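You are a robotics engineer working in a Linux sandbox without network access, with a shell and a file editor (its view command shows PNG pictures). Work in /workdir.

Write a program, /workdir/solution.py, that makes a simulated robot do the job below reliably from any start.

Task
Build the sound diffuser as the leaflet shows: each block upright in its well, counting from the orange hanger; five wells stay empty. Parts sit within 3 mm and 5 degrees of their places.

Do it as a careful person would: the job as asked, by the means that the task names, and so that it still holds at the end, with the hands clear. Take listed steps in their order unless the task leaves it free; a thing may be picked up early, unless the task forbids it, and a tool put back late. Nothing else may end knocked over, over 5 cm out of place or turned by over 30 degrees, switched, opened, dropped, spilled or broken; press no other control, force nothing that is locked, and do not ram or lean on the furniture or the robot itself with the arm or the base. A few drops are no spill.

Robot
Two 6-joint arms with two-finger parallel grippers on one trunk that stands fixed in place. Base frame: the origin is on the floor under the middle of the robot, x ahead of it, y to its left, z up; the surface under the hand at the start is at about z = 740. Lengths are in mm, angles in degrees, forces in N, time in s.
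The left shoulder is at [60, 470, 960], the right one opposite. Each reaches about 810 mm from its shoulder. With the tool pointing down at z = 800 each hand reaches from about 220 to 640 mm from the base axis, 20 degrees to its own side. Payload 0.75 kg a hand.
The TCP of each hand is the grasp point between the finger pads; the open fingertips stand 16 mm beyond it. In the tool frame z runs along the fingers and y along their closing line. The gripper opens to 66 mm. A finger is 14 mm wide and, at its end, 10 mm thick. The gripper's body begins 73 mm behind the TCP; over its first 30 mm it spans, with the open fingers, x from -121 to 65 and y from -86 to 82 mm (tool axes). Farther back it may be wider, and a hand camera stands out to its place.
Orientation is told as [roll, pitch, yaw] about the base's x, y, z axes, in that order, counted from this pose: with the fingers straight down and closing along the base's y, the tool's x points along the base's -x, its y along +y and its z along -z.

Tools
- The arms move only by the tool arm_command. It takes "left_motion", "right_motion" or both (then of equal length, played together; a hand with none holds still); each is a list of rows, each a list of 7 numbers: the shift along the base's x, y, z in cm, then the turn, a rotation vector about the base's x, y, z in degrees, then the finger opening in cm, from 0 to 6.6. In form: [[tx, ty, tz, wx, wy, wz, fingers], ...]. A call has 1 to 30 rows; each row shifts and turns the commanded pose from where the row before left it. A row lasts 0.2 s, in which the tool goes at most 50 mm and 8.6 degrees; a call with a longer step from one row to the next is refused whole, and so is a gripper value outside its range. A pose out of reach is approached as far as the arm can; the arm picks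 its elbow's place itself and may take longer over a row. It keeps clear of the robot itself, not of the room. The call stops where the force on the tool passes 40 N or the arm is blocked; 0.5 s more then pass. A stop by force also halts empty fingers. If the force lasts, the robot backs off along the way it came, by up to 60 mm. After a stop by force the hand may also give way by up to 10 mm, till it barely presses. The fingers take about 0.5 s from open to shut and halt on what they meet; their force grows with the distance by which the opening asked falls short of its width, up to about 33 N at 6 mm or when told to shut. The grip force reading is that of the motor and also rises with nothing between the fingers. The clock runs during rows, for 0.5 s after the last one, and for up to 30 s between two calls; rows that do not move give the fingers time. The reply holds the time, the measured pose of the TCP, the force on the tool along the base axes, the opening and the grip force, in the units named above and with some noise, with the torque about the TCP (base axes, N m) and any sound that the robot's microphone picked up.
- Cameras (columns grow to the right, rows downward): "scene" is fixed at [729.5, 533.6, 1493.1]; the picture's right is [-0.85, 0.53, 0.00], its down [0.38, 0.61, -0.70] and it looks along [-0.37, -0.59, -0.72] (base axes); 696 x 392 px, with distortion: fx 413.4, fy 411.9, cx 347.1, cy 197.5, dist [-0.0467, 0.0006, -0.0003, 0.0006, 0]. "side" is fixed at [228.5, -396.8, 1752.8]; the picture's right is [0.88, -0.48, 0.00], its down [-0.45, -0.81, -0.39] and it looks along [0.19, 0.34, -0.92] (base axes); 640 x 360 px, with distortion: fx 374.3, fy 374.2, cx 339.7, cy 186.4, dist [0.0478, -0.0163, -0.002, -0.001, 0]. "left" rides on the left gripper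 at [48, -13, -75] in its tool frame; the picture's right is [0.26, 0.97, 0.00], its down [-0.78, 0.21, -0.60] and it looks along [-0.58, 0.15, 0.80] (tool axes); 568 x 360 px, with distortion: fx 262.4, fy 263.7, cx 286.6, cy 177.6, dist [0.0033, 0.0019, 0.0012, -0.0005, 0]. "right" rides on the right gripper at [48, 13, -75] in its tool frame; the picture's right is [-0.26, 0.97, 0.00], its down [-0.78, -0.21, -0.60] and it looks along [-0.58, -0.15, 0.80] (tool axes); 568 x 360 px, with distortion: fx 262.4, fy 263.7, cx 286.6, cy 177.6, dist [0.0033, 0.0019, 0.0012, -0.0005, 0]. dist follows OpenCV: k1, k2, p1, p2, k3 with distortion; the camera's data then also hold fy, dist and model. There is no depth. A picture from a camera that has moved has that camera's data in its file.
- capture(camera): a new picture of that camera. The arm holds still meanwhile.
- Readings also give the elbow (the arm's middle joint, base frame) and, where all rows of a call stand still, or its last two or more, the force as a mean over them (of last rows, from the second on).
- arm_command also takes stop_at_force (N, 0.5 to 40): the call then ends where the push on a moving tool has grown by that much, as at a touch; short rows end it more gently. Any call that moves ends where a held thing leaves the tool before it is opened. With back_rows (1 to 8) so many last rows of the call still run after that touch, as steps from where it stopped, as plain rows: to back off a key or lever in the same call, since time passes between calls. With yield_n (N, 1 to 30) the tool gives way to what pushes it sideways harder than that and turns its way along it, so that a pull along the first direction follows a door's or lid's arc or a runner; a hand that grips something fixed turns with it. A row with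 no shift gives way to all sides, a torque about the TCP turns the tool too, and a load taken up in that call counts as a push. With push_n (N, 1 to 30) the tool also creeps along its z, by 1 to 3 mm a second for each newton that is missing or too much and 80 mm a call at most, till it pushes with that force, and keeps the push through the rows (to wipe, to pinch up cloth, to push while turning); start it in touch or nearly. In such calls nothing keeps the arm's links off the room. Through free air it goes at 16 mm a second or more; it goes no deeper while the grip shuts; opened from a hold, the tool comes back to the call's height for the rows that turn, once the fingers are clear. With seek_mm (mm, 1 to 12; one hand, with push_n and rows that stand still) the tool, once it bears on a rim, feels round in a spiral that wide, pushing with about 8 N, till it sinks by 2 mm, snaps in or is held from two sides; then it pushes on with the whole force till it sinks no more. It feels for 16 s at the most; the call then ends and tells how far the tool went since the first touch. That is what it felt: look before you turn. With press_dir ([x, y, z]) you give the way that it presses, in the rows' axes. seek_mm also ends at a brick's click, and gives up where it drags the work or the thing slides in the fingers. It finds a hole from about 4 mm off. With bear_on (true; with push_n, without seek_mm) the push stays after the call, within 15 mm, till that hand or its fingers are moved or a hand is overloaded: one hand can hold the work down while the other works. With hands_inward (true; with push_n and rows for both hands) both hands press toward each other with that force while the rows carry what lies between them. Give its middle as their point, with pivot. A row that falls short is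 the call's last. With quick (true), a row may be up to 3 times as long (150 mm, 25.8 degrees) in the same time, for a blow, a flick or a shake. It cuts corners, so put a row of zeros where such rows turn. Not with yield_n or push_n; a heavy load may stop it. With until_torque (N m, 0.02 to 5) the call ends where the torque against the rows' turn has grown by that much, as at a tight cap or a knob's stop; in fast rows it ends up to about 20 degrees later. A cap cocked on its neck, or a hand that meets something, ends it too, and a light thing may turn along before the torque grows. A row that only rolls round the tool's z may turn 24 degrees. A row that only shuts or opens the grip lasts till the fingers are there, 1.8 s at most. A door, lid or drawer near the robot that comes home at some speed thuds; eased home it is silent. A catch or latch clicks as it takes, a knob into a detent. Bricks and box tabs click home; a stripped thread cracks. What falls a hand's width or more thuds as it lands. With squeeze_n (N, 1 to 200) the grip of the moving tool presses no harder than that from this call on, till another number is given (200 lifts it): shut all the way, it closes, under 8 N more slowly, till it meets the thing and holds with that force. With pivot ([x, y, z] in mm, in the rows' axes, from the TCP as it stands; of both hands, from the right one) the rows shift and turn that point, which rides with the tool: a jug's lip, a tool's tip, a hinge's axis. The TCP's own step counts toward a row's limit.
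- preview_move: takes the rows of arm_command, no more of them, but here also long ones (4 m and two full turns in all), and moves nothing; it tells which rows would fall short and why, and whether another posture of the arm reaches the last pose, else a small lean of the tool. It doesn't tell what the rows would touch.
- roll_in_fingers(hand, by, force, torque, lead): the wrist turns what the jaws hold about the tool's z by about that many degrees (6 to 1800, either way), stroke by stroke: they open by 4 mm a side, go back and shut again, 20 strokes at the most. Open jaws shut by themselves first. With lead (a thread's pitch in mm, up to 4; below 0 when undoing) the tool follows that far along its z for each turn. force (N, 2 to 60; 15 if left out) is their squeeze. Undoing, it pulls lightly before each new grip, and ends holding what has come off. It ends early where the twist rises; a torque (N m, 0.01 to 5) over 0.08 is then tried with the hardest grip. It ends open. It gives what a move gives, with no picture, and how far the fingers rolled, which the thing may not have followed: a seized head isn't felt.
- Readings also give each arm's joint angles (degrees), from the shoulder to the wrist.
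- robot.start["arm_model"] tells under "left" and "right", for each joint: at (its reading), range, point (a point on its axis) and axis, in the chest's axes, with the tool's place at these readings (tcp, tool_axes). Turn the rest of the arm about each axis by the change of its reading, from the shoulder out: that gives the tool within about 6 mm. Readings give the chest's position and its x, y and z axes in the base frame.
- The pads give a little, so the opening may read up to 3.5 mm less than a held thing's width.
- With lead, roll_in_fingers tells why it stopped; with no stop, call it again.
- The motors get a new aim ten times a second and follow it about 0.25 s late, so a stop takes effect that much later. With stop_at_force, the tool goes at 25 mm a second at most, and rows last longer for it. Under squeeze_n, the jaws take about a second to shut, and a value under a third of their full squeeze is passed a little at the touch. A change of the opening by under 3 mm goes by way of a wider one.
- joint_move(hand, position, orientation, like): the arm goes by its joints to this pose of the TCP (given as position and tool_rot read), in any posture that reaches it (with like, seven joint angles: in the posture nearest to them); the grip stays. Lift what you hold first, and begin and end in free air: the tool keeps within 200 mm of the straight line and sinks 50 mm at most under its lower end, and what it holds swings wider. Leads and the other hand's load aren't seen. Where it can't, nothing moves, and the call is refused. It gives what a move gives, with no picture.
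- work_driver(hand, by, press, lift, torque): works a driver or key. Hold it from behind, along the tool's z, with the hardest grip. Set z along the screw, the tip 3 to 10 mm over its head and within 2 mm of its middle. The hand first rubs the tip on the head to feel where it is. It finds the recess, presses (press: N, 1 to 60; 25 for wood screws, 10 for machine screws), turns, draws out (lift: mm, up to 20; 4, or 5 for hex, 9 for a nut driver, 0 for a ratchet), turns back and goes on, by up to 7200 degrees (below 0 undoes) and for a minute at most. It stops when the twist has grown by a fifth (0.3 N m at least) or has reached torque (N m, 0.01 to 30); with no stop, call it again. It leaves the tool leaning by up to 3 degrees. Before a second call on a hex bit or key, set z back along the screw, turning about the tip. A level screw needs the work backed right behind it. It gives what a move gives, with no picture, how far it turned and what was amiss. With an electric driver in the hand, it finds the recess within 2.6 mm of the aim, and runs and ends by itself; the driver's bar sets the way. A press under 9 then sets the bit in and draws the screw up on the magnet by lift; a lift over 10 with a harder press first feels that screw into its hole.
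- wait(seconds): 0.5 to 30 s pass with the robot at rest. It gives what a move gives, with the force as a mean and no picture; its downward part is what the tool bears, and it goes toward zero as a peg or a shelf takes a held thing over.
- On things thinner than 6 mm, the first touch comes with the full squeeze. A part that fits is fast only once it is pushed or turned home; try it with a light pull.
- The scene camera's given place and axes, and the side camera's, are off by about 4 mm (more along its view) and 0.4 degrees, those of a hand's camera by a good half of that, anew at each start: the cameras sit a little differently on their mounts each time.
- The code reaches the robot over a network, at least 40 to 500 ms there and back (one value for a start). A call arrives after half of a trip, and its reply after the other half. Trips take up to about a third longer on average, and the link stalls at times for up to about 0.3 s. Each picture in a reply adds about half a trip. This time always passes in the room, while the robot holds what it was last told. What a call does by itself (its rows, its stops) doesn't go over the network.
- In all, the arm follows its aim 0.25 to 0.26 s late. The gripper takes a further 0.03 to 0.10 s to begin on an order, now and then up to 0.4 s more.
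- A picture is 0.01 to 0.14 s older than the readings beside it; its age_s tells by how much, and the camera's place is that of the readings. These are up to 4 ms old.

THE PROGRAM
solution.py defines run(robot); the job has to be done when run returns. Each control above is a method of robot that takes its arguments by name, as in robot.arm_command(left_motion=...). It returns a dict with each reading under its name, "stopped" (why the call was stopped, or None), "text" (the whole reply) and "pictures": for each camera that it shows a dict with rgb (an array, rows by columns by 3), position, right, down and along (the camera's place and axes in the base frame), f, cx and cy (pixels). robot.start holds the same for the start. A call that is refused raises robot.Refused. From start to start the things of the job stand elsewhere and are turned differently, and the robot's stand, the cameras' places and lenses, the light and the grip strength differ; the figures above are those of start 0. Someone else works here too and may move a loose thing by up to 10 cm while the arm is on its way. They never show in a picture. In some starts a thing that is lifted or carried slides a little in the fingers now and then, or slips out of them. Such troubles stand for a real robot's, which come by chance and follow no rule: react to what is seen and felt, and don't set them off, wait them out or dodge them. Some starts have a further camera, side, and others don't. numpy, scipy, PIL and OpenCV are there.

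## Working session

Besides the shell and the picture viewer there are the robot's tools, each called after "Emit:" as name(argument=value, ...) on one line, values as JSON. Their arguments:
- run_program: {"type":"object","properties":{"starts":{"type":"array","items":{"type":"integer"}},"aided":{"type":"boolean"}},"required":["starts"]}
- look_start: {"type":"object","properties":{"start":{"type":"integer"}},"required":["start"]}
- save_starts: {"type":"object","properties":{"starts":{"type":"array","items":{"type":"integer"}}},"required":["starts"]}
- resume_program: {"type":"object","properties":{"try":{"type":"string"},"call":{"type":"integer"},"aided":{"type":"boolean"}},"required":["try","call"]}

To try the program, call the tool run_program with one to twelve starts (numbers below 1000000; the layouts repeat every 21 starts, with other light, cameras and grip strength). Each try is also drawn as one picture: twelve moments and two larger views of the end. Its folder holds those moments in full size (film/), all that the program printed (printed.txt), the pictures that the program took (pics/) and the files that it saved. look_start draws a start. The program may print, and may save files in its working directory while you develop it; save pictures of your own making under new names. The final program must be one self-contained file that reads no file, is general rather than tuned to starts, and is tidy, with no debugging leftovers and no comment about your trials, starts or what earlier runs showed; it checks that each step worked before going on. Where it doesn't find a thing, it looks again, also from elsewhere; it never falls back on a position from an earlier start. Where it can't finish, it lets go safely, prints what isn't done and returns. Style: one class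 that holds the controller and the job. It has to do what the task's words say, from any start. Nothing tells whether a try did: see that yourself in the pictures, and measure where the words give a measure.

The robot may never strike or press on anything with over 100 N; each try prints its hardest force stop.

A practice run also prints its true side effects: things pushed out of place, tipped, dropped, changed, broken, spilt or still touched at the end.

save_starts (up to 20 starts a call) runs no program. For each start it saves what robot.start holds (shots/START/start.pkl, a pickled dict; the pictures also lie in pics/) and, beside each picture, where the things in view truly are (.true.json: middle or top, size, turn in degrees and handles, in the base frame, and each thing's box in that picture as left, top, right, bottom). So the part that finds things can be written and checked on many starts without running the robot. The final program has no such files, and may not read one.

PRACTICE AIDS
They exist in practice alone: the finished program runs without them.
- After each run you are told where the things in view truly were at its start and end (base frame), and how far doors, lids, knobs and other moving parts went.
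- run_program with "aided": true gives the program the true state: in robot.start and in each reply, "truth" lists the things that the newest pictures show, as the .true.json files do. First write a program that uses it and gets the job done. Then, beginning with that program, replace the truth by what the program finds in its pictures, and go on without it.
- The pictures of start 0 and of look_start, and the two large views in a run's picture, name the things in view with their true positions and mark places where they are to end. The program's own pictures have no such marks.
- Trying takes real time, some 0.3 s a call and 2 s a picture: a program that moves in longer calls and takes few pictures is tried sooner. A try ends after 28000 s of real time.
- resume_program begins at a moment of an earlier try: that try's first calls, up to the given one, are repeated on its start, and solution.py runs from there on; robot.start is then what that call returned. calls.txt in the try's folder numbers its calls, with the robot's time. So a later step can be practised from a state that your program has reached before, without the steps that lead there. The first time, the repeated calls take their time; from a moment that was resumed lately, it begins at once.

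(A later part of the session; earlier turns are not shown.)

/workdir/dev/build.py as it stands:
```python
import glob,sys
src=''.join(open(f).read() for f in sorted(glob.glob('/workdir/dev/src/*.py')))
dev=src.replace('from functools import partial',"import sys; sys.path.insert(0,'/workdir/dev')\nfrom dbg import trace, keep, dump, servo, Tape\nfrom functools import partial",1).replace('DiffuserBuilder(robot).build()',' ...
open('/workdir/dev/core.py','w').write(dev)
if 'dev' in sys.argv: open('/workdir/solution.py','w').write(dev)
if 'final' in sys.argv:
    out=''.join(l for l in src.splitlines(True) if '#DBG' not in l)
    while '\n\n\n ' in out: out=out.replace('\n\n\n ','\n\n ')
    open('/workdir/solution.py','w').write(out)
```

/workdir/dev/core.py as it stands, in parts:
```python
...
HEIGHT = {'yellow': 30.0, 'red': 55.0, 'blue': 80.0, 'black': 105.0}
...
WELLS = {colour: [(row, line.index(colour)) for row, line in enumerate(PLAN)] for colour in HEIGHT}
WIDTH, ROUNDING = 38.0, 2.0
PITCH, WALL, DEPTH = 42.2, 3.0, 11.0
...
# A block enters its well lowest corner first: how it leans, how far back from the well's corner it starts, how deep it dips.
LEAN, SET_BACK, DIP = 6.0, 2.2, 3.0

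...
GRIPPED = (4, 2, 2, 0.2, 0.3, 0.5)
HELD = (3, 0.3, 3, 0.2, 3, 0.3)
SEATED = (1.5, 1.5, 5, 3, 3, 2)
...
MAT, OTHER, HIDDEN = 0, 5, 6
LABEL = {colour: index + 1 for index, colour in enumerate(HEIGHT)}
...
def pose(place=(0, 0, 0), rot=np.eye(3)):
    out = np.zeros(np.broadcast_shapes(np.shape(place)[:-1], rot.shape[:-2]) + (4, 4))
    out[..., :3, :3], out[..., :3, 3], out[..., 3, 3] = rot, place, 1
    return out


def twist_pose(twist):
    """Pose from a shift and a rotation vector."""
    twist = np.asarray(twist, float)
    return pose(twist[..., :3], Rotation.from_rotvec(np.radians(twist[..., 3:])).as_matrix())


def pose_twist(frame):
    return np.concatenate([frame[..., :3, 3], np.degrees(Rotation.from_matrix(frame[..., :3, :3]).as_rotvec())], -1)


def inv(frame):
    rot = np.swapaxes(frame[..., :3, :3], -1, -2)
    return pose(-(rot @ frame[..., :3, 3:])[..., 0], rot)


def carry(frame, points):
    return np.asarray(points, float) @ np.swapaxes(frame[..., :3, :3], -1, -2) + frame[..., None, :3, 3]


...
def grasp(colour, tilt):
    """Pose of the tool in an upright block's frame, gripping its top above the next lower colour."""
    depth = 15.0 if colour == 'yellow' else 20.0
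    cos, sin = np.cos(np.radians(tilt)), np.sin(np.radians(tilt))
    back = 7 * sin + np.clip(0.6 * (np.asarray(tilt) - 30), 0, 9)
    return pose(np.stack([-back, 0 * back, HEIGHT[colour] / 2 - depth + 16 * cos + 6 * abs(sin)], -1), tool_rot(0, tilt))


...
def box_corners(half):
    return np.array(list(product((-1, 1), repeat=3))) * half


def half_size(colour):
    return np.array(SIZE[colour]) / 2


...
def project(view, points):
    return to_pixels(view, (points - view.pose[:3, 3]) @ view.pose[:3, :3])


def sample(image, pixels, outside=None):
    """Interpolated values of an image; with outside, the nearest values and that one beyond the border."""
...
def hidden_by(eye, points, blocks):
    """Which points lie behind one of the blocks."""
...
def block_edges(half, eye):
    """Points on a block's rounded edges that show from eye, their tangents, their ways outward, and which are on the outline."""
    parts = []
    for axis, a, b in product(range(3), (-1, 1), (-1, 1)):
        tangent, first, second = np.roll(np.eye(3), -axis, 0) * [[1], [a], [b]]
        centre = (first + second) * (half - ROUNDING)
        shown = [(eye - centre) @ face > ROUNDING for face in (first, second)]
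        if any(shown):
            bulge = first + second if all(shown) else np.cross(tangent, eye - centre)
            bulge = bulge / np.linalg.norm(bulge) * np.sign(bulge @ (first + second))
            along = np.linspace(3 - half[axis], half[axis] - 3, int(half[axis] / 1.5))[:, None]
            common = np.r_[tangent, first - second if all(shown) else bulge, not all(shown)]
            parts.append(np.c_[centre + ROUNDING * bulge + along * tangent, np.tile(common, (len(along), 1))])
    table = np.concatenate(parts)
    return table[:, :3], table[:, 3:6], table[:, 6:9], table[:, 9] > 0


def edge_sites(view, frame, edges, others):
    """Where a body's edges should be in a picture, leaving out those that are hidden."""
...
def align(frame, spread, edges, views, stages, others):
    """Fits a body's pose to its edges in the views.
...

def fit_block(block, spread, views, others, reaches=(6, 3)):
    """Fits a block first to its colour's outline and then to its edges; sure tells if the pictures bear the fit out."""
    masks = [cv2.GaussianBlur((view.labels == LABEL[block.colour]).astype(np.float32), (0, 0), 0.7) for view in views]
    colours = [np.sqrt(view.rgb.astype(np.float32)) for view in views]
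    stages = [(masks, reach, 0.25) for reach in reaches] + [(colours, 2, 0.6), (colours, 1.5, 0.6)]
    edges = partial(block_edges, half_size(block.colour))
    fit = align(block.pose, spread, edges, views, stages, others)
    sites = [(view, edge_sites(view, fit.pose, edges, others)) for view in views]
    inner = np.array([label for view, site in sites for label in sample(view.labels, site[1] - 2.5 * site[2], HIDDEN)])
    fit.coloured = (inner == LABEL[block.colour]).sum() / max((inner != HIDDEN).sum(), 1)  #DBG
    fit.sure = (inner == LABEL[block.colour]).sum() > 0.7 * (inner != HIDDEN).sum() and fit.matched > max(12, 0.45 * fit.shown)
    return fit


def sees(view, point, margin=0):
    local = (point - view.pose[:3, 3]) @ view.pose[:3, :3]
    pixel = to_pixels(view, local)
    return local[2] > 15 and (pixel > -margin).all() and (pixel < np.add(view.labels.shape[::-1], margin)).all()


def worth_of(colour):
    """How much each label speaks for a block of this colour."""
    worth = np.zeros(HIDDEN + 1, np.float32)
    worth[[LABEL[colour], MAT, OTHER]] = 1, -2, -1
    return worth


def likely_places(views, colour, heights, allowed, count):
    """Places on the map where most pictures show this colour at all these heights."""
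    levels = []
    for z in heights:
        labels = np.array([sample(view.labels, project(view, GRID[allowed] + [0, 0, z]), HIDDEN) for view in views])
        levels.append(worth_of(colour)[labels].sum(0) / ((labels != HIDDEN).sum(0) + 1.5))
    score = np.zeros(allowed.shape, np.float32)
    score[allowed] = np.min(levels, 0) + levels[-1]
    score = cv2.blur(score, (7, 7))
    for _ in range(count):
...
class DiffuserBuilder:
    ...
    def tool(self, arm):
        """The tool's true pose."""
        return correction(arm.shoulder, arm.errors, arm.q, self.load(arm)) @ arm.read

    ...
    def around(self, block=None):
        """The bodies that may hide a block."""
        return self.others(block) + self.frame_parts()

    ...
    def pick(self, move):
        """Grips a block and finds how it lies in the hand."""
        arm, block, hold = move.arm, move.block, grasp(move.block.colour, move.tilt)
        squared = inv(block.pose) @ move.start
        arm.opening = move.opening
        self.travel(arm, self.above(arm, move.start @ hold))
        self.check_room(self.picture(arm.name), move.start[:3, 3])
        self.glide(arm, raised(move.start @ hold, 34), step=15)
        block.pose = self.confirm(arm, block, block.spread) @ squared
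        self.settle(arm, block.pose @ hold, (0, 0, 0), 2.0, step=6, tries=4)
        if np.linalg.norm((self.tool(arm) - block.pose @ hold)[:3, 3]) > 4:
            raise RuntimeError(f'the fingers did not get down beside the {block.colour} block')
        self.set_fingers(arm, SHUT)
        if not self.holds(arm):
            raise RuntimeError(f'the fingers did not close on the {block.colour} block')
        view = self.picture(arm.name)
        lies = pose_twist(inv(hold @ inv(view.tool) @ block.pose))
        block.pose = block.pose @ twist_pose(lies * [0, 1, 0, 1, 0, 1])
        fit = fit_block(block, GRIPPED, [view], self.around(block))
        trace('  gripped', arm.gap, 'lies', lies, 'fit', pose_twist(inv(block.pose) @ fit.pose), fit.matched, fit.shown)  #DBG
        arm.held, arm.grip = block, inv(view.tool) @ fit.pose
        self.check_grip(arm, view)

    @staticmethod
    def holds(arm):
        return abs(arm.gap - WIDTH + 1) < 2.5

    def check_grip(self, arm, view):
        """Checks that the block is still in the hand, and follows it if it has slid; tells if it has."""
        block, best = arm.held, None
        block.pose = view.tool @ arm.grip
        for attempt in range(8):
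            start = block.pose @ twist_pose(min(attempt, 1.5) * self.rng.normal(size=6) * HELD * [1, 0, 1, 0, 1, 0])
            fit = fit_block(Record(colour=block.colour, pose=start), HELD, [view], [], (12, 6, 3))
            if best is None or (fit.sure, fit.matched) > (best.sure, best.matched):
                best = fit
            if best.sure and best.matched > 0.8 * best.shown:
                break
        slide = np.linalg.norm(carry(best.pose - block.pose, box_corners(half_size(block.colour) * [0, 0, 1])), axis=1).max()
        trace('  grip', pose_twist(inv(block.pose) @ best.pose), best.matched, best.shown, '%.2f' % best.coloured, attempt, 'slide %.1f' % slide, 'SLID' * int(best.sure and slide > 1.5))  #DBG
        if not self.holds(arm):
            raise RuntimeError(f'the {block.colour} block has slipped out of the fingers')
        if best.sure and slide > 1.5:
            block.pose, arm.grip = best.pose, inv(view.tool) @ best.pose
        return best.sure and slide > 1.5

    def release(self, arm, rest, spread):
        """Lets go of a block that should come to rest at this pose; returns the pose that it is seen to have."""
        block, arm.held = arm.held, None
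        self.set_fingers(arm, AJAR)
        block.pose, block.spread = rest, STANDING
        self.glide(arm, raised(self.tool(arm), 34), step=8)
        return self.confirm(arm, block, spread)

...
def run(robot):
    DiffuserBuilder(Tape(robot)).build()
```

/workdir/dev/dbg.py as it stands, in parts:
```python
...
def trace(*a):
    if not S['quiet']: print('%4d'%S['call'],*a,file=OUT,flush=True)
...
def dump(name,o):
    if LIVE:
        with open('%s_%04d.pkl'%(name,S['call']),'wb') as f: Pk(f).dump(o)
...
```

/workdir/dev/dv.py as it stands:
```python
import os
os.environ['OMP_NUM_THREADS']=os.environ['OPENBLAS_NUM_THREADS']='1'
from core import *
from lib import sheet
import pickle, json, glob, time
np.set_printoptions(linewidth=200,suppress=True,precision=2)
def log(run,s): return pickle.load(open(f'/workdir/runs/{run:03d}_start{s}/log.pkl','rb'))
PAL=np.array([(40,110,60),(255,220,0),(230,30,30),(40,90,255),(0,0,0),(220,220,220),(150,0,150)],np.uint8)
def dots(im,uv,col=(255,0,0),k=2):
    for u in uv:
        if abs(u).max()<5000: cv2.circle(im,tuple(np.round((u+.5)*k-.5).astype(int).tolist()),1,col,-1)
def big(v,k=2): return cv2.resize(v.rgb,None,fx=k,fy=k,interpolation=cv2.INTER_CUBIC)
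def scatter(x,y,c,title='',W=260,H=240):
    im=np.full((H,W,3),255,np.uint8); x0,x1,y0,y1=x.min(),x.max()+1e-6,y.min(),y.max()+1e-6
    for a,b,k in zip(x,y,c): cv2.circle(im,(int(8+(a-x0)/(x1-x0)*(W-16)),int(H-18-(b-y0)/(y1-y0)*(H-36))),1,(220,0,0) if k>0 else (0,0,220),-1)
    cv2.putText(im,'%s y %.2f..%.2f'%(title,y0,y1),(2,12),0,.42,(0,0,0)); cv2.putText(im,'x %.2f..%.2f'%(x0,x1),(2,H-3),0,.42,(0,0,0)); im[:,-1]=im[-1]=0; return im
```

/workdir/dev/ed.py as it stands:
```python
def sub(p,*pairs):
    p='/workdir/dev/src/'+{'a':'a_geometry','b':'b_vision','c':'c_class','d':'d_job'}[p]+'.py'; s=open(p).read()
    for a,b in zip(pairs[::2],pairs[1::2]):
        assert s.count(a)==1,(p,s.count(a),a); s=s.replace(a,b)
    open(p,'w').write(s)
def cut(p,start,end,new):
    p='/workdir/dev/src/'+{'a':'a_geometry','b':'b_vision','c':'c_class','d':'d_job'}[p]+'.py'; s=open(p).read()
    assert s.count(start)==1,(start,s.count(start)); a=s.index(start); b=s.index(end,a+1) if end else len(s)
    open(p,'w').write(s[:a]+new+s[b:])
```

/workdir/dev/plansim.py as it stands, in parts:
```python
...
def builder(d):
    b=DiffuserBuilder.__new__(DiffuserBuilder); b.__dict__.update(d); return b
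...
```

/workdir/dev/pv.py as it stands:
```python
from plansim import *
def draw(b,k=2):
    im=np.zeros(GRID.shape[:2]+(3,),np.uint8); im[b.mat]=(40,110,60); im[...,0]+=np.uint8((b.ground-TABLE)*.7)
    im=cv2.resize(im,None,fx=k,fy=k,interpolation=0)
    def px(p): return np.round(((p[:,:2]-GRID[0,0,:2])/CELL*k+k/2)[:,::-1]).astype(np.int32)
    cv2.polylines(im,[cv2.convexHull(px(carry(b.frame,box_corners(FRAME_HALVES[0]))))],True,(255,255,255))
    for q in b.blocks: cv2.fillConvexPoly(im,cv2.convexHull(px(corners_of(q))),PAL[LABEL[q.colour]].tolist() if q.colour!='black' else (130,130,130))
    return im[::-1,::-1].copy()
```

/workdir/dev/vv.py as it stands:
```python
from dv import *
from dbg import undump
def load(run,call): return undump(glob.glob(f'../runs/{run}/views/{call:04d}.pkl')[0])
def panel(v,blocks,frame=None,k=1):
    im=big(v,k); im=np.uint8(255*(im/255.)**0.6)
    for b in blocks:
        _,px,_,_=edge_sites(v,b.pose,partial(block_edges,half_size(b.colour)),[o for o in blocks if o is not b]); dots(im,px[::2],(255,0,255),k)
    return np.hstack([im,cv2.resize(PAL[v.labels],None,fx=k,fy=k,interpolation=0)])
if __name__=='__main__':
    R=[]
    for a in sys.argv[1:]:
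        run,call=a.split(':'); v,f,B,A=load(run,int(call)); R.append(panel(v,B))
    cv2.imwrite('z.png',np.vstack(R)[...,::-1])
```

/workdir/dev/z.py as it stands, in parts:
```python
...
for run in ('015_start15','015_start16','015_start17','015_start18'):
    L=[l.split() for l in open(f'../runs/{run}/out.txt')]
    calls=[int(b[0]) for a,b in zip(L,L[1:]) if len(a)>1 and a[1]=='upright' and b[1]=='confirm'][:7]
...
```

View /workdir/dev/z.png

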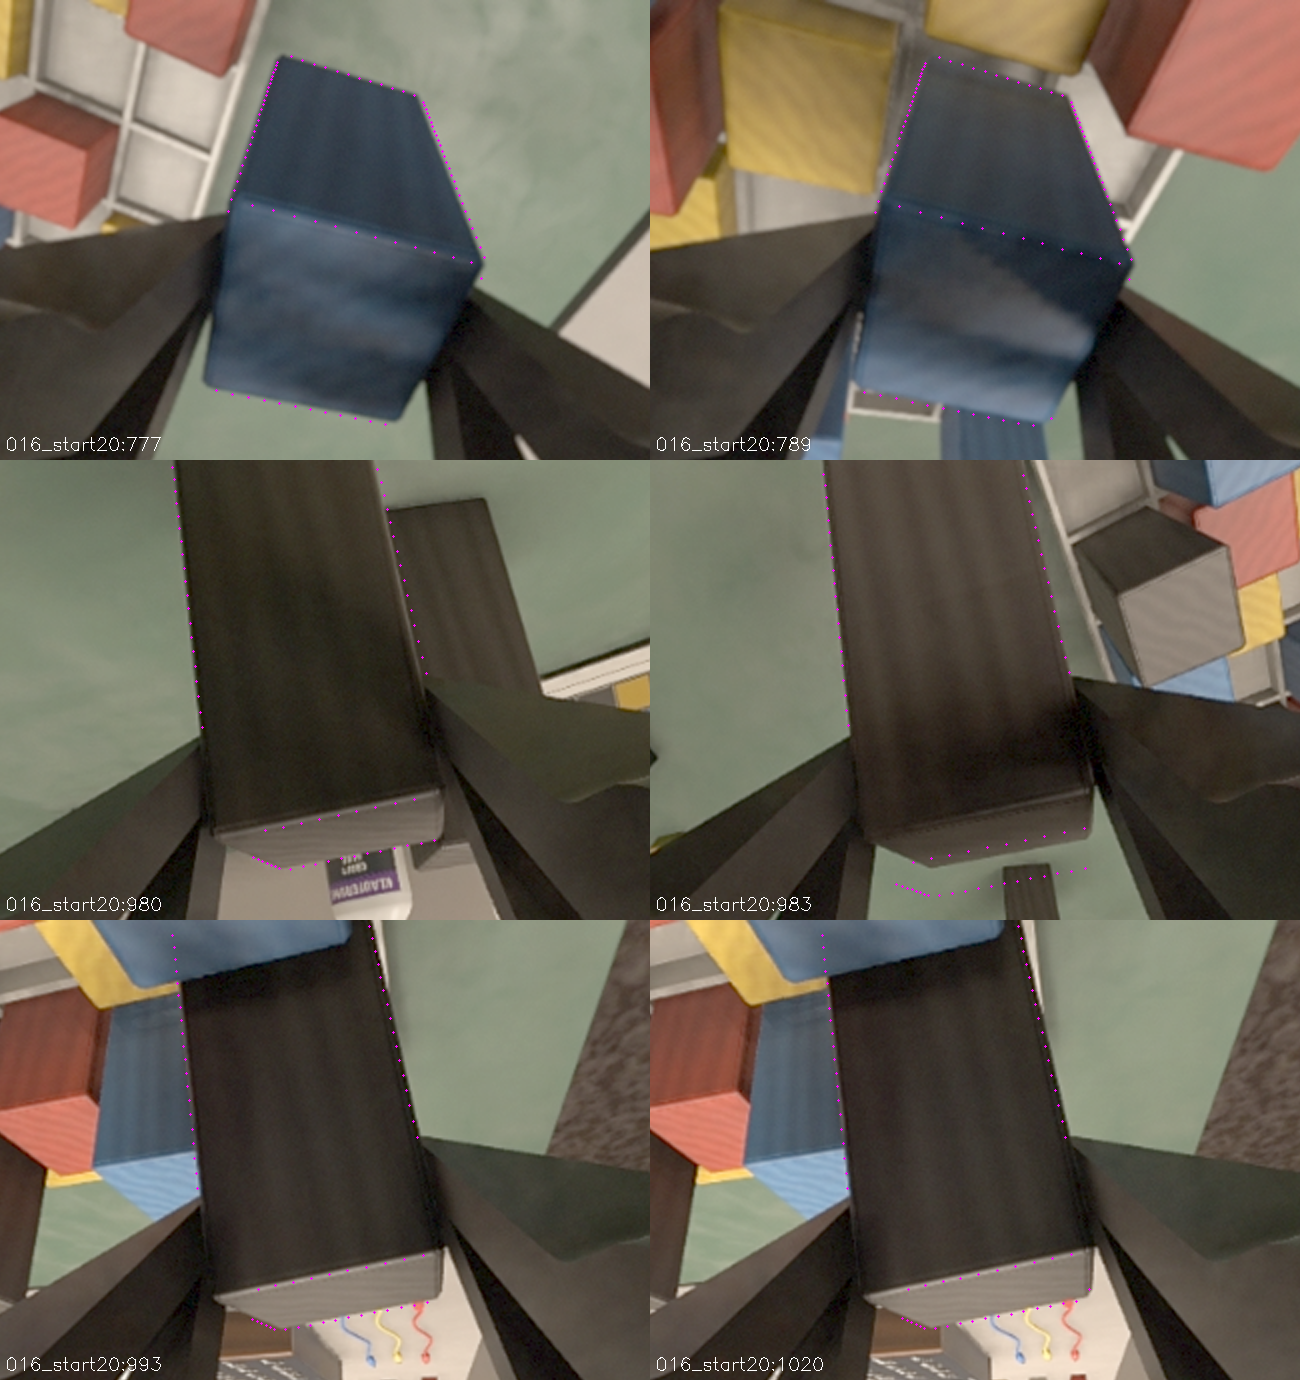

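```bash
cd /workdir/dev; cat > carries.py <<'E'
from vv import *
from pv import builder
import re
def carries(run):
    out=[]; cur=None
    for l in open(f'../runs/{run}/out.txt'):
        w=l.split()
        if len(w)<2: continue
        if w[1]=='MOVE': cur=Record(run=run,colour=w[2],tilt=float(w[5]),skew=w[7]!='54.0',calls=[],pick=None)
        elif w[1]=='gripped': cur.pick=int(w[0]); out.append(cur)
        elif w[1]=='grip' and int(w[0])!=cur.pick and int(w[0]) not in cur.calls: cur.calls.append(int(w[0]))
    return out
def at_pick(c):
    v,f,B,A=load(c.run,c.pick); b=builder(dict(frame=f,blocks=B)); hold=grasp(c.colour,c.tilt)
    k=min((k for k in B if k.colour==c.colour),key=lambda k:np.linalg.norm((k.pose@hold)[:3,3]-v.tool[:3,3]))
    lies=pose_twist(inv(hold@inv(v.tool)@k.pose)); k.pose=k.pose@twist_pose(lies*[0,1,0,1,0,1])
    return v,b,k
def edge_fit(k,start,spread,v,others,reaches):
    col=[np.sqrt(v.rgb.astype(np.float32))]
    return align(start,spread,partial(block_edges,half_size(k.colour)),[v],[(col,r,0.6) for r in reaches],others)
def show(run):
    for c in carries(run):
        v,b,k=at_pick(c)
        fit=fit_block(k,GRIPPED,[v],b.around(k)); e=edge_fit(k,k.pose,GRIPPED,v,b.around(k),(6,3,2,1.5))
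        grip=inv(v.tool)@fit.pose
        s='%s %d %s t%d%s pick %s %d/%d e %s %d |'%(run[-2:],c.pick,c.colour,c.tilt,' sk'*c.skew,pose_twist(inv(k.pose)@fit.pose)[[0,2,4]].round(1),fit.matched,fit.shown,pose_twist(inv(fit.pose)@e.pose)[[0,2,4]].round(1),e.matched)
        for call in c.calls[:5]:
            v,f,B,A=load(run,call); b=builder(dict(frame=f,blocks=B)); k=A[v.name]['held']; P=v.tool@grip
            e=edge_fit(k,P,HELD,v,b.around(k),(4,2,1.5)); t=pose_twist(inv(P)@e.pose)
            s+=' (%.1f %.1f %.1f) %d%%'%(*t[[0,2,4]],100*e.matched/max(e.shown,1))
        print(s,flush=True)
if __name__=='__main__':
    for r in sys.argv[1:]: show(r)
E
python carries.py 016_start9 016_start20 | sed 's/  */ /g'
```

```text
t9 101 yellow t30 pick [ 1.3 -0.1 -0.7] 45/54 e [ 0.1 -0.1 -0.1] 47 | (-0.3 0.1 -0.8) 94% (-0.6 0.4 -0.6) 98% (-0.3 0.1 -2.2) 94%
t9 135 yellow t20 pick [-0.5 0.5 -0.5] 47/59 e [ 0.3 -0.3 -0. ] 44 | (0.3 -0.6 -0.2) 93% (0.3 -0.4 -1.6) 98% (0.5 -0.6 -1.7) 85%
t9 167 yellow t-15 pick [-0.1 0. -0. ] 58/60 e [ 0. -0. -0.] 58 | (0.2 -0.7 -0.1) 78% (0.1 -0.2 0.1) 86%
t9 197 blue t0 pick [-0. -0.3 -0.2] 81/89 e [ 0. -0. 0.] 81 | (0.2 0.2 0.0) 87% (0.2 -0.1 -0.1) 80%
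t9 214 yellow t5 pick [ 0.2 -0.3 -0.3] 43/59 e [-0.1 0.1 0. ] 41 | (0.3 -0.8 -0.4) 98% (0.4 -0.9 -0.2) 83%
t9 241 blue t20 pick [-0.2 0.5 0.2] 65/70 e [ 0. -0. -0.] 63 | (0.2 -0.6 -0.2) 100% (0.3 -0.5 -0.4) 95%
t9 258 yellow t30 pick [ 0.5 -0.1 -0.3] 40/55 e [ 0.6 -0.6 -0.5] 49 | (-0.4 -0.0 -1.2) 91% (-0.6 0.2 -0.6) 85% (-0.6 0.3 -0.7) 87%
t9 293 red t0 pick [-0.2 -0.6 -0.1] 71/75 e [ 0. -0. -0.] 71 | (0.1 -0.4 0.0) 97% (0.2 -0.4 0.3) 100% (0.2 -0.6 0.2) 93%
t9 321 red t25 pick [ 1.4 0.6 -0.2] 34/68 e [ 0.5 -1.2 0.2] 43 | (-0.1 0.1 0.5) 88% (0.8 -2.1 -1.3) 71% (1.1 -3.2 -2.6) 88%
t9 353 red t10 pick [ 0.2 -0.9 0.1] 69/69 e [ 0. -0. 0.] 69 | (0.1 -0.6 -0.5) 100% (0.2 -0.4 0.1) 92% (0.3 -0.5 -0.2) 90%
t9 383 red t5 pick [ 0.2 -0.5 -0.2] 71/73 e [-0. 0. -0.] 72 | (0.1 -0.3 -0.1) 100% (0.2 -0.3 0.3) 98% (0.2 -0.3 0.2) 95%
t9 409 red t0 sk pick [-3.1 -0.4 -0.2] 13/76 e [2.4 1.6 0.1] 21 | (-0.1 -2.1 -1.4) 32% (0.1 -0.5 -1.2) 32% (-0.1 0.7 -0.8) 34% (0.3 -1.6 -1.5) 43%
t9 447 blue t45 pick [ 1. 0.3 -0.1] 51/60 e [ 0.9 -0.7 -0.4] 52 | (-1.3 0.2 0.8) 89% (0.5 -0.5 -0.9) 85% (0.4 -0.3 -1.1) 88% (0.3 -0.3 -1.1) 91%
t9 479 blue t15 pick [ 2.2 0.2 -0.2] 70/84 e [-0. -0.2 -0.2] 78 | (0.5 -0.8 0.6) 87% (0.3 -0.6 -0.0) 91% (0.9 -1.2 0.0) 80% (0.7 -0.9 0.1) 80%
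t9 518 blue t25 pick [ 0.5 -0.3 -0.4] 66/66 e [-0. 0. 0.] 66 | (0.1 -0.2 -0.2) 100% (-0.1 -0.1 0.1) 100% (-0.2 -0.2 0.1) 92% (-2.8 -0.4 2.2) 62% (-2.3 -0.4 2.3) 64%
t9 568 blue t5 pick [ 0.2 -0.5 0.2] 75/90 e [-0. -0. -0.1] 72 | (-0.2 -1.0 -1.0) 87% (0.0 -1.4 -0.9) 94% (0.0 -1.4 -0.9) 93%
t9 591 blue t5 pick [-0. 0. 0.1] 82/86 e [-0. 0. -0.] 82 | (0.1 -0.4 -0.0) 90% (0.6 -1.0 -0.2) 86% (0.2 -0.3 0.2) 73% (0.2 -0.2 0.2) 80%
t9 624 blue t40 pick [ 0.2 0.4 -0.1] 44/59 e [ 0.8 -0.6 -0.6] 54 | (-0.1 -0.5 -0.7) 100% (-0.0 -0.4 -0.6) 89% (-0.1 -0.4 -0.6) 98% (-0.3 -0.4 -0.5) 96%
t9 658 black t30 pick [ 2.7 -1.7 -0.5] 63/66 e [ 0. -0. 0.] 65 | (-1.5 0.6 0.9) 93% (-0.0 0.6 -0.9) 91% (-0.3 0.1 -0.2) 96% (-2.8 0.3 3.2) 100% (-2.8 0.2 3.2) 100%
t9 707 black t0 pick [-0. -0.4 0.1] 108/109 e [-0. 0. -0.] 108 | (0.0 -0.2 -0.0) 93% (-0.2 0.1 -0.2) 91% (0.1 -0.2 0.0) 83%
t9 732 black t40 pick [ 2.3 -0.6 -0.6] 61/61 e [ 0. -0. -0.] 61 | (-1.0 0.3 -0.2) 96% (-0.6 0.2 -0.2) 100% (-0.7 0.2 -0.1) 85% (-0.5 0.2 -0.2) 100% (-0.4 0.2 -0.3) 96%
t9 771 black t25 pick [ 1.7 -1.1 -0.8] 71/71 e [-0. 0. 0.] 71 | (-1.0 0.5 1.0) 97% (-0.3 0.0 0.3) 100% (-0.3 0.1 0.2) 85%
t9 801 black t55 pick [ 0.4 0.9 -0.1] 36/37 e [ 0. -0. -0.] 36 | (-0.3 -0.0 -0.6) 100% (-0.4 0.1 -0.9) 100% (1.8 1.5 -3.5) 86% (2.8 2.6 -5.2) 59% (2.8 2.0 -3.4) 63%
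20 135 yellow t25 sk pick [-4.2 0.8 0. ] 15/61 e [ 1.4 2.5 -0.2] 14 | (-1.0 1.0 -2.8) 25% (-2.5 0.6 1.0) 27%
20 154 yellow t52 pick [-1.5 0.5 -0.1] 28/49 e [ 2.3 -0.6 -0.4] 41 | (0.1 -0.1 0.5) 87% (0.6 -0.4 -1.1) 84%
20 184 yellow t20 pick [ 0.1 0.1 -0.7] 51/59 e [-0. 0. -0.] 54 | (0.5 -0.8 -0.3) 79% (0.4 -0.7 -1.4) 91% (0.3 -0.7 -1.4) 93%
20 222 yellow t10 pick [ 0.2 -0.5 -0.5] 46/58 e [ 0. -0. 0.] 45 | (0.4 -0.6 -0.2) 91% (0.4 -0.5 -1.3) 88%
20 248 yellow t5 pick [ 0.3 -0.8 -0.5] 58/60 e [ 0. -0. -0.] 58 | (0.4 -0.9 -0.2) 91% (0.6 -1.3 -0.1) 93% (0.6 -1.3 0.1) 91%
20 274 blue t5 pick [ 0.4 -0.1 -0.1] 85/89 e [-0. 0. 0.] 84 | (0.1 -0.8 0.1) 98% (-0.0 -0.2 0.3) 85%
20 294 yellow t50 pick [ 1.1 0.4 -0.5] 42/50 e [ 0. -0. -0.] 41 | (-1.2 0.3 -0.3) 96% (-1.1 0.5 -1.1) 92% (-1.1 0.5 -1.0) 92% (-0.9 0.4 -1.0) 98% (-0.9 0.5 -1.2) 92%
20 389 red t40 pick [ 1. -0.1 -0.1] 52/66 e [ 0.8 -0.6 -0.5] 63 | (0.6 -0.8 -0.8) 97% (0.2 -0.5 -0.8) 93% (0.3 -0.6 -0.8) 92% (0.3 -0.6 -0.7) 91%
20 427 red t47 sk pick [ 0.5 -0.3 -0.2] 41/65 e [ 1.1 -0.7 -0.3] 42 | (0.5 -0.2 1.3) 93% (0.8 -0.5 -0.9) 93%
20 452 red t30 pick [-0.7 0.7 -0.3] 56/64 e [ 0. -0. 0.] 56 | (-0.1 -0.2 -0.3) 93% (-0.3 0.1 -0.1) 95% (-0.3 0.0 -0.2) 95% (-0.4 0.1 -0.2) 93%
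20 487 red t0 pick [ 0.6 -0.6 -0.2] 60/73 e [ 0. -0. -0.] 60 | (0.1 -0.3 0.0) 89% (0.2 -0.4 0.5) 89%
20 506 red t30 pick [ 0.8 -0.1 -0.4] 59/65 e [ 0. -0.2 0. ] 62 | (-0.1 -0.0 -0.4) 95% (-0.3 0.2 -0.1) 96% (-0.3 0.1 -0.2) 90% (-0.2 -0.0 -0.1) 90% (-0.3 0.1 -0.2) 90%
20 552 black t25 pick [ 1.3 -0.7 -0.3] 69/70 e [ 0. -0. -0.] 69 | (-0.0 0.0 -0.1) 98% (-0.2 0.1 -0.1) 100%
20 573 red t45 pick [ 2. -0.1 -0.5] 63/69 e [ 0. -0. -0.] 61 | (-0.3 -0.1 -0.3) 89% (-1.0 0.2 -0.8) 95% (-1.1 0.3 -0.8) 98% (-1.0 0.2 -0.7) 98%
20 598 red t40 pick [-0. 0.8 -0.2] 53/64 e [ 0. -0.8 -0.4] 36 | (0.3 -0.9 -0.7) 98% (-0.7 -0.3 -1.3) 98% (-0.5 -0.5 -0.9) 98% (-0.6 -0.5 -1.0) 100% (-0.6 -0.5 -1.0) 96%
20 640 blue t40 pick [ 0.5 0.5 -0.2] 48/58 e [ 0.9 -0.7 -0.7] 58 | (-0.3 -0.4 -0.7) 98% (-1.0 0.8 -2.1) 80% (-0.5 -0.0 -1.0) 87% (-1.3 0.1 -0.9) 89% (-1.3 0.1 -0.8) 84%
20 693 blue t30 pick [-0.4 0.5 -0. ] 49/57 e [ 0.8 -0.8 -0.8] 58 | (0.2 -0.7 -0.7) 96% (0.4 -0.6 -0.8) 93% (0.3 -0.5 -0.7) 91%
20 720 blue t25 pick [ 1. -0.6 -0.4] 61/64 e [ 0.1 -0.2 -0.2] 63 | (0.3 -0.5 -0.3) 98% (0.0 -0.0 -0.3) 97% (0.0 -0.2 -0.3) 100%
20 748 blue t15 pick [ 0.7 -0.4 0.3] 67/85 e [-0.3 -0.1 -0.7] 76 | (-0.4 -0.0 -0.9) 100% (-0.0 0.1 -0.7) 87% (0.0 -0.4 -0.8) 73%
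20 774 blue t5 pick [-0.5 0.8 0. ] 75/90 e [ 0. -0.1 -0.2] 73 | (-0.0 -0.5 -0.1) 97% (-0.1 -0.3 -0.2) 93% (0.2 -0.4 -0.1) 76% (0.1 -0.3 -0.1) 78% (-2.2 0.6 3.9) 72%
20 840 black t52 pick [ 1. 0.6 -0.4] 52/57 e [ 0.1 -0. -0. ] 54 | (-1.8 0.6 0.9) 96% (-0.5 0.1 -0.4) 98% (-0.5 0.2 -0.6) 100%
20 865 black t30 pick [ 2. -0.7 -0.7] 63/64 e [ 0. -0. -0.] 63 | (-0.5 0.1 -0.1) 100% (-0.6 0.2 0.2) 98% (-1.0 0.4 0.2) 91% (-1.1 0.6 -0.2) 78% (-1.1 0.6 -0.2) 81%
20 915 black t0 pick [-0.2 -0.6 0.1] 106/107 e [-0. 0. 0.] 106 | (-0.3 0.5 -0.1) 85% (-0.3 0.5 0.0) 89%
20 934 black t25 pick [ 1.5 -0.8 -0.4] 68/68 e [-0. -0. 0.] 68 | (0.3 -0.3 -0.2) 100% (0.2 0.1 -0.4) 100% (0.4 -0.2 -0.2) 95% (-1.5 -0.1 2.1) 96% (-1.5 -0.0 2.1) 92%
20 980 black t40 pick [ 1.2 0.9 -0.3] 37/64 e [ 0.4 -1.8 -0.3] 61 | (-0.3 -1.3 0.6) 87% (-0.4 -1.2 0.9) 89% (0.3 -1.8 -0.6) 95% (0.3 -1.6 -0.4) 92% (0.7 -1.7 -0.6) 100%
20 1035 black t57 pick [ 0.8 -0.6 0.1] 38/39 e [0. 0. 0.] 39 | (0.1 -0.2 0.2) 89% (-0.5 -0.6 1.6) 89% (-0.5 -0.5 1.0) 89%
20 1059 black t10 pick [-0.2 0.4 0.2] 94/102 e [-0. 0. -0.1] 94 | (0.0 -0.6 -0.2) 100% (0.2 -0.7 -0.2) 80% (-0.4 -0.3 -0.0) 79%
```

```bash
cd /workdir/dev; cat > z.py <<'E'
from carries import *
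def parse(run):
    out={}; pick=None
    for l in open(f'../runs/{run}/out.txt'):
        w=l.split()
        if len(w)<2: continue
        if w[1]=='MOVE': m=re.search(r'array\(\[ ?(-?1), +(-?1)\]',l); corner=m and np.array([int(m[1]),int(m[2])]); downs=[]; fails=0
        elif w[1]=='gripped': pick=int(w[0])
        elif w[1]=='slide': fails+=1
        elif w[1]=='down': downs=np.array(re.search(r'back \[(.*?)\]',l)[1].split(),float)
        elif w[1]=='upright': out[pick]=Record(corner=corner,back=downs,fails=fails-1,rel=int(w[0])+3)
    return out
rows=[]
for run in ('016_start9','016_start17','016_start19','016_start20'):
    P=parse(run)
    for c in carries(run):
        if c.pick not in P or P[c.pick].fails or c.skew: continue
        p=P[c.pick]; v,b,k=at_pick(c); g0=inv(v.tool)@k.pose
        fit=fit_block(k,GRIPPED,[v],b.around(k)); g1=inv(v.tool)@fit.pose
        e=edge_fit(k,fit.pose,GRIPPED,v,b.around(k),(4,2,1.5)); g1e=inv(v.tool)@e.pose
        G=[]
        for call in (c.calls[0],c.calls[-1]):
            v,f,B,A=load(run,call); b=builder(dict(frame=f,blocks=B)); k=A[v.name]['held']
            e=edge_fit(k,v.tool@g1e,HELD,v,b.around(k),(4,2,1.5)); G.append(inv(v.tool)@e.pose)
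        R=(inv(f)@k.pose)[:3,:3]
        used=load(run,p.rel)[3][v.name]['grip']
        tip=np.r_[np.sign((R.T@np.r_[p.corner,0])[:2]),-1]*half_size(c.colour)
        err=R.T@np.r_[-(p.back-0.25)*p.corner,0]
        rows.append([HEIGHT[c.colour],c.tilt,*np.sign(tip[:2]),err[1]]+[err[0]+(carry(inv(used)@g,[tip])[0]-tip)[0] for g in (used,g0,g1,g1e,*G)])
rows=np.array(rows); np.save('z.npy',rows)
print(len(rows)); print('y err mean along push %.2f sd %.2f'%((rows[:,4]*rows[:,3]).mean(),rows[:,4].std()))
for n,col in zip('used prior pick pick_e glance hover'.split(),rows[:,5:].T):
    X=np.c_[np.ones(len(rows)),rows[:,2],rows[:,1]/30,rows[:,0]/60-1]; co=np.linalg.lstsq(X,col,rcond=None)[0]
    print(n,'mean %.2f rms %.2f'%(col.mean(),np.sqrt((col**2).mean())),'coef',co,'res %.2f'%(col-X@co).std())
E
python z.py
```

```text
65
y err mean along push -0.25 sd 0.81
used mean 0.84 rms 1.29 coef [ 0.07  0.09  1.01 -0.21] res 0.82
prior mean 0.18 rms 1.65 coef [ 0.33  0.42 -0.09 -0.6 ] res 1.56
pick mean 0.84 rms 1.81 coef [ 0.52  0.34  0.43 -0.19] res 1.55
pick_e mean 1.08 rms 2.05 coef [ 0.51  0.43  0.78 -0.34] res 1.63
glance mean 0.92 rms 1.83 coef [ 0.94  0.37  0.02 -0.26] res 1.54
hover mean 1.06 rms 1.55 coef [ 0.42  0.15  0.83 -0.12] res 1.04
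```

```bash
cd /workdir/dev; cat > bias.py <<'E'
from carries import *
import core
exec(open('z.py').read().split('rows=[]')[0].split('from carries import *')[1])
D=[]
for run in ('016_start9','016_start17','016_start19','016_start20'):
    P=parse(run)
    for c in carries(run):
        if c.pick not in P or P[c.pick].fails or c.skew: continue
        p=P[c.pick]; v,b,k=at_pick(c)
        W=[]
        for call in (c.calls[0],c.calls[-1]):
            w,f,B,A=load(run,call); bb=builder(dict(frame=f,blocks=B)); kk=A[w.name]['held']; W.append((w,bb.around(kk)))
        R=(inv(f)@kk.pose)[:3,:3]; used=load(run,p.rel)[3][v.name]['grip']
        tip=np.r_[np.sign((R.T@np.r_[p.corner,0])[:2]),-1]*half_size(c.colour)
        D.append((c,v,b.around(k),k,W,used,tip,R.T@np.r_[-(p.back-0.25)*p.corner,0]))
pickle.dump(D,open('bias.pkl','wb'))
E
python bias.py; cat > z2.py <<'E'
from carries import *
import core
D=pickle.load(open('bias.pkl','rb'))
def ef(k,start,spread,v,others,shrink):
    col=[np.sqrt(v.rgb.astype(np.float32))]
    return align(start,spread,partial(block_edges,half_size(k.colour)-shrink),[v],[(col,r,0.6) for r in (6,3,2,1.5)],others)
for rnd,shrink in ((2,0),(2,0.25),(3,0),(1.5,0.3),(2.5,0.15),(1,0.4)):
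    core.ROUNDING=rnd; rows=[]
    for c,v,oth,k,W,used,tip,err in D:
        g0=inv(v.tool)@k.pose; e=ef(k,k.pose,GRIPPED,v,oth,shrink); g1=inv(v.tool)@e.pose; G=[g0,g1]; M=[e.matched/e.shown]
        for w,o in W:
            e=ef(k,w.tool@g1,HELD,w,o,shrink); G.append(inv(w.tool)@e.pose); M.append(e.matched/e.shown)
        if min(M)<0.6: continue
        rows.append([c.tilt,np.mean(M)]+[err[0]+(carry(inv(used)@g,[tip])[0]-tip)[0] for g in G]+[pose_twist(inv(g0)@G[2])[k] for k in (2,4)])
    r=np.array(rows); s='r %.1f shrink %.2f n %d match %.3f'%(rnd,shrink,len(r),r[:,1].mean())
    for sel in (r[:,0]<18,r[:,0]>=18):
        x=r[sel][:,2:]; m=np.median(x,0); s+=' | med %s mad %s'%(m.round(1),(1.48*np.median(abs(x-m),0)).round(1))
    print(s,flush=True)
E
python z2.py | sed 's/  */ /g'
```

```text
r 2.0 shrink 0.00 n 63 match 0.908 | med [ 0. 0.1 0.4 0.3 -0.7 -0.3] mad [0.4 0.4 0.7 0.8 0.4 0.4] | med [ 0.2 1.3 1. 1.4 -0.4 -0.7] mad [1.4 1.3 1.6 1.1 0.4 0.2]
r 2.0 shrink 0.25 n 64 match 0.914 | med [ 0. -0.5 -0.2 -0.3 0.2 -0.3] mad [0.4 0.5 0.7 0.6 0.3 0.3] | med [ 0.1 0.2 -0.1 0.2 0.3 -0.7] mad [1.3 1.2 1.3 1. 0.5 0.2]
r 3.0 shrink 0.00 n 65 match 0.906 | med [ 0. -0.4 -0.1 -0.2 0.4 -0.4] mad [0.4 0.5 0.6 0.7 0.4 0.4] | med [ 0.2 0.4 0.1 0.6 0.2 -0.7] mad [1.4 1.6 1.7 1.2 0.4 0.2]
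r 1.5 shrink 0.30 n 64 match 0.913 | med [ 0. -0.4 -0.1 -0.2 -0.2 -0.3] mad [0.4 0.4 0.7 0.7 0.4 0.4] | med [ 0.2 0.3 0.2 0.4 0.2 -0.7] mad [1.4 1.2 1.3 1. 0.5 0.3]
r 2.5 shrink 0.15 n 65 match 0.914 | med [ 0. -0.5 -0.2 -0.3 0.4 -0.4] mad [0.4 0.5 0.6 0.7 0.4 0.3] | med [ 0.2 0.1 0. 0.3 0.3 -0.7] mad [1.4 1.5 1.5 1.1 0.5 0.2]
r 1.0 shrink 0.40 n 64 match 0.911 | med [ 0. -0.3 -0.1 -0.2 -0.3 -0.2] mad [0.4 0.3 0.7 0.7 0.4 0.3] | med [ 0.2 0.4 0.2 0.5 0.2 -0.7] mad [1.4 1.2 1.2 0.8 0.5 0.3]
```

```bash
cd /workdir/dev; cat > z.py <<'E'
from ed import *
sub('a','WIDTH, ROUNDING = 38.0, 2.0','WIDTH, ROUNDING, SHRINK = 38.0, 2.0, 0.2',
'HELD = (3, 0.3, 3, 0.2, 3, 0.3)','HELD = (2, 0.3, 2, 0.2, 1.8, 0.3)',
'LEAN, SET_BACK, DIP = 6.0, 2.2, 3.0','LEAN, SET_BACK, DIP = 6.0, 2.2, 2.5')
sub('b','centre = (first + second) * (half - ROUNDING)','centre = (first + second) * (half - SHRINK - ROUNDING)')
cut('b','def fit_block(','def sees(','''def fit_block(block, spread, views, others, reaches=(6, 3)):
    """Fits a block to its colour's outline within these reaches, then to its edges; sure tells if the pictures bear it out."""
    half, own = half_size(block.colour), LABEL[block.colour]
    masks = [cv2.GaussianBlur((view.labels == own).astype(np.float32), (0, 0), 0.7) for view in views]
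    colours = [np.sqrt(view.rgb.astype(np.float32)) for view in views]
    stages = [(masks, reach, 0.25) for reach in reaches] or [(colours, 5, 0.6), (colours, 3, 0.6)]
    fit = align(block.pose, spread, partial(block_edges, half), views, stages + [(colours, 2, 0.6), (colours, 1.5, 0.6)], others)
    labels = []
    for view in views:
        inner = carry(fit.pose, edge_sites(view, fit.pose, partial(block_edges, half), others)[0] * (1 - 3 / half))
        labels += list(sample(view.labels, project(view, inner[~hidden_by(view.pose[:3, 3], inner, others)]), HIDDEN))
    labels = np.array(labels)
    fit.coloured = (labels == own).sum() / max((labels != HIDDEN).sum(), 1)  #DBG
    fit.sure = (labels == own).sum() > 0.55 * (labels != HIDDEN).sum() and fit.matched > max(12, 0.5 * fit.shown)
    return fit


def fit_held(block, spread, view, others, rng):
    """Fits a block between the fingers where it should be and, unless its edges match well there, from other starts too."""
    ends, best = box_corners(half_size(block.colour) * [0, 0, 1]), None
    for attempt in range(14):
        doubt = np.multiply(spread, [1, 0, 1, 0, 1, 0]) * min(attempt, 2)
        start = Record(colour=block.colour, pose=block.pose @ twist_pose(doubt * rng.normal(size=6)))
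        fit = fit_block(start, np.maximum(spread, doubt), [view], others, (12, 6, 3) if attempt % 2 else ())
        fit.slide = np.linalg.norm(carry(fit.pose - block.pose, ends), axis=1).max()
        fit.score = fit.matched / (fit.shown + 3) - 0.015 * fit.slide
        if best is None or fit.score > best.score + 0.04:
            best = fit
        if best.matched > 0.8 * best.shown:
            break
    best.attempt = attempt  #DBG
    best.sure = best.matched > max(15, 0.62 * best.shown)
    return best


''')
cut('d','    def check_grip(','    def release(','''    def check_grip(self, arm, view):
        """Checks that the block is still in the hand, and follows it if it has slid; tells if it has."""
        block = arm.held
        if not self.holds(arm):
            raise RuntimeError(f'the {block.colour} block has slipped out of the fingers')
        fit = fit_held(block, HELD, view, self.around(block), self.rng)
        trace('  grip', pose_twist(inv(block.pose) @ fit.pose), fit.matched, fit.shown, '%.2f' % fit.coloured, fit.attempt, 'slide %.1f' % fit.slide, 'SLID' * int(fit.sure and fit.slide > 2), 'UNSURE' * int(not fit.sure))  #DBG
        if fit.sure:
            block.pose, arm.grip = fit.pose, inv(view.tool) @ fit.pose
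        return fit.sure and fit.slide > 2

''')
sub('d','fit_block(block, GRIPPED, [view], self.around(block))','fit_held(block, GRIPPED, view, self.around(block), self.rng)',
'''inv(view.tool) @ fit.pose
        self.check_grip(arm, view)
''','''inv(view.tool) @ fit.pose
''')
E
python z.py; python build.py; cat > replay.py <<'E'
from carries import *
rng=np.random.default_rng(0)
for run in sys.argv[1:]:
    for c in carries(run):
        v,b,k=at_pick(c)
        fit=fit_held(k,GRIPPED,v,b.around(k),rng); grip=inv(v.tool)@fit.pose
        s='%s %d %s t%d%s pick %s %d/%d |'%(run[-2:],c.pick,c.colour,c.tilt,' sk'*c.skew,pose_twist(inv(k.pose)@fit.pose)[[0,2]].round(1),fit.matched,fit.shown); odd=not fit.sure or c.skew
        for call in c.calls:
            v,f,B,A=load(run,call); b=builder(dict(frame=f,blocks=B)); k=A[v.name]['held']; k.pose=v.tool@grip
            e=fit_held(k,HELD,v,b.around(k),rng); t=pose_twist(inv(k.pose)@e.pose)
            if e.sure: grip=inv(v.tool)@e.pose
            if e.slide>2 or not e.sure: odd=True; s+=' %d:(%.1f %.1f %.1f)%d%%'%(call,*t[[0,2,4]],100*e.matched/max(e.shown,1))
            else: s+=' %.1f'%e.slide
        if odd: print(s,flush=True)
E
(python replay.py 016_start9 016_start17 > o1.txt & python replay.py 016_start20 016_start19 > o2.txt; wait); cat o1.txt o2.txt | sed 's/  */ /g'
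```

```text
t9 321 red t25 pick [0.3 2. ] 51/67 | 0.8 328:(1.0 -3.0 -3.1)86% 0.2
t9 409 red t0 sk pick [-13.1 -0.5] 82/83 | 412:(0.8 -1.2 -3.9)98% 0.5 0.8 1.2
t9 518 blue t25 pick [-0.2 0.3] 65/65 | 0.2 0.4 0.2 540:(-4.6 0.9 7.9)98% 546:(1.2 -2.4 -2.3)100% 0.2
t9 658 black t30 pick [ 1.8 -1.1] 63/65 | 0.9 1.4 1.0 685:(-2.5 0.1 3.4)98% 0.3
t9 732 black t40 pick [ 1.3 -0.1] 61/61 | 1.1 0.3 0.2 0.3 0.2 747:(-0.7 -0.0 -1.7)91%
t9 771 black t25 pick [ 0.9 -0.4] 71/71 | 774:(-1.0 0.5 1.0)95% 1.3 0.1
t9 801 black t55 pick [-0.7 1.1] 36/37 | 0.7 0.3 808:(2.7 0.0 -3.1)89% 1.3 0.7
17 438 red t35 sk pick [-9.2 -0.7] 41/55 | 0.3 0.3 0.3
17 579 blue t55 sk pick [ 0.6 -0.5] 37/38 | 1.1 0.8 0.5
17 675 black t45 pick [0.5 0.1] 62/62 | 1.4 0.4 0.3 696:(-4.2 -0.6 5.3)96% 0.3 715:(-5.1 -0.0 4.6)92% 725:(-1.5 -0.5 2.1)100% 0.9 1.1
17 746 black t10 pick [-0.5 0.3] 104/104 | 0.3 752:(-0.5 2.8 0.5)86% 755:(0.1 -2.0 -0.3)87%
17 869 black t20 pick [ 0.5 -0.3] 82/82 | 0.2 0.3 0.6 892:(-3.8 -0.0 5.4)100% 0.3 0.1
20 135 yellow t25 sk pick [-11.5 0.6] 33/65 | 138:(-0.2 0.1 0.3)56% 140:(0.0 0.1 -0.1)52%
20 154 yellow t52 pick [-0.4 0.2] 42/50 | 158:(-1.8 0.4 1.0)87% 0.9
20 427 red t47 sk pick [-0.1 -0.1] 48/65 | 0.9 1.4
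20 640 blue t40 pick [0.4 0.3] 58/58 | 1.0 647:(-0.8 1.3 -1.5)82% 1.1 0.8 0.2 0.2 0.1 1.1 1.4 0.6
20 774 blue t5 pick [-1. 1.6] 75/91 | 0.4 0.3 0.2 0.2 796:(-2.5 1.0 4.9)81% 805:(1.9 0.5 -3.3)81% 815:(-1.7 1.1 2.0)98% 0.3 0.2 0.4
20 934 black t25 pick [ 0.7 -0.2] 68/68 | 0.5 0.3 0.4 958:(-1.8 0.1 2.3)96% 0.2
19 262 red t52 pick [-0.5 -0.5] 61/66 | 266:(-2.2 0.7 2.6)91% 0.8 0.2 0.4
19 364 red t40 sk pick [-3.3 0.9] 60/65 | 0.9 1.6 0.4 0.7
19 569 blue t45 pick [0.1 0.3] 58/59 | 1.2 1.0 0.1 0.6 583:(-0.9 -0.7 1.7)86% 0.2 0.7
19 612 black t50 pick [ 0.8 -0.3] 61/62 | 615:(-2.1 0.8 1.0)98% 619:(0.9 -0.4 -1.7)90% 0.3 0.2 636:(-4.0 -0.6 5.1)87% 0.7
19 683 black t30 pick [-0.5 0.4] 48/60 | 686:(2.3 -1.4 -2.8)100% 0.5 0.3
```

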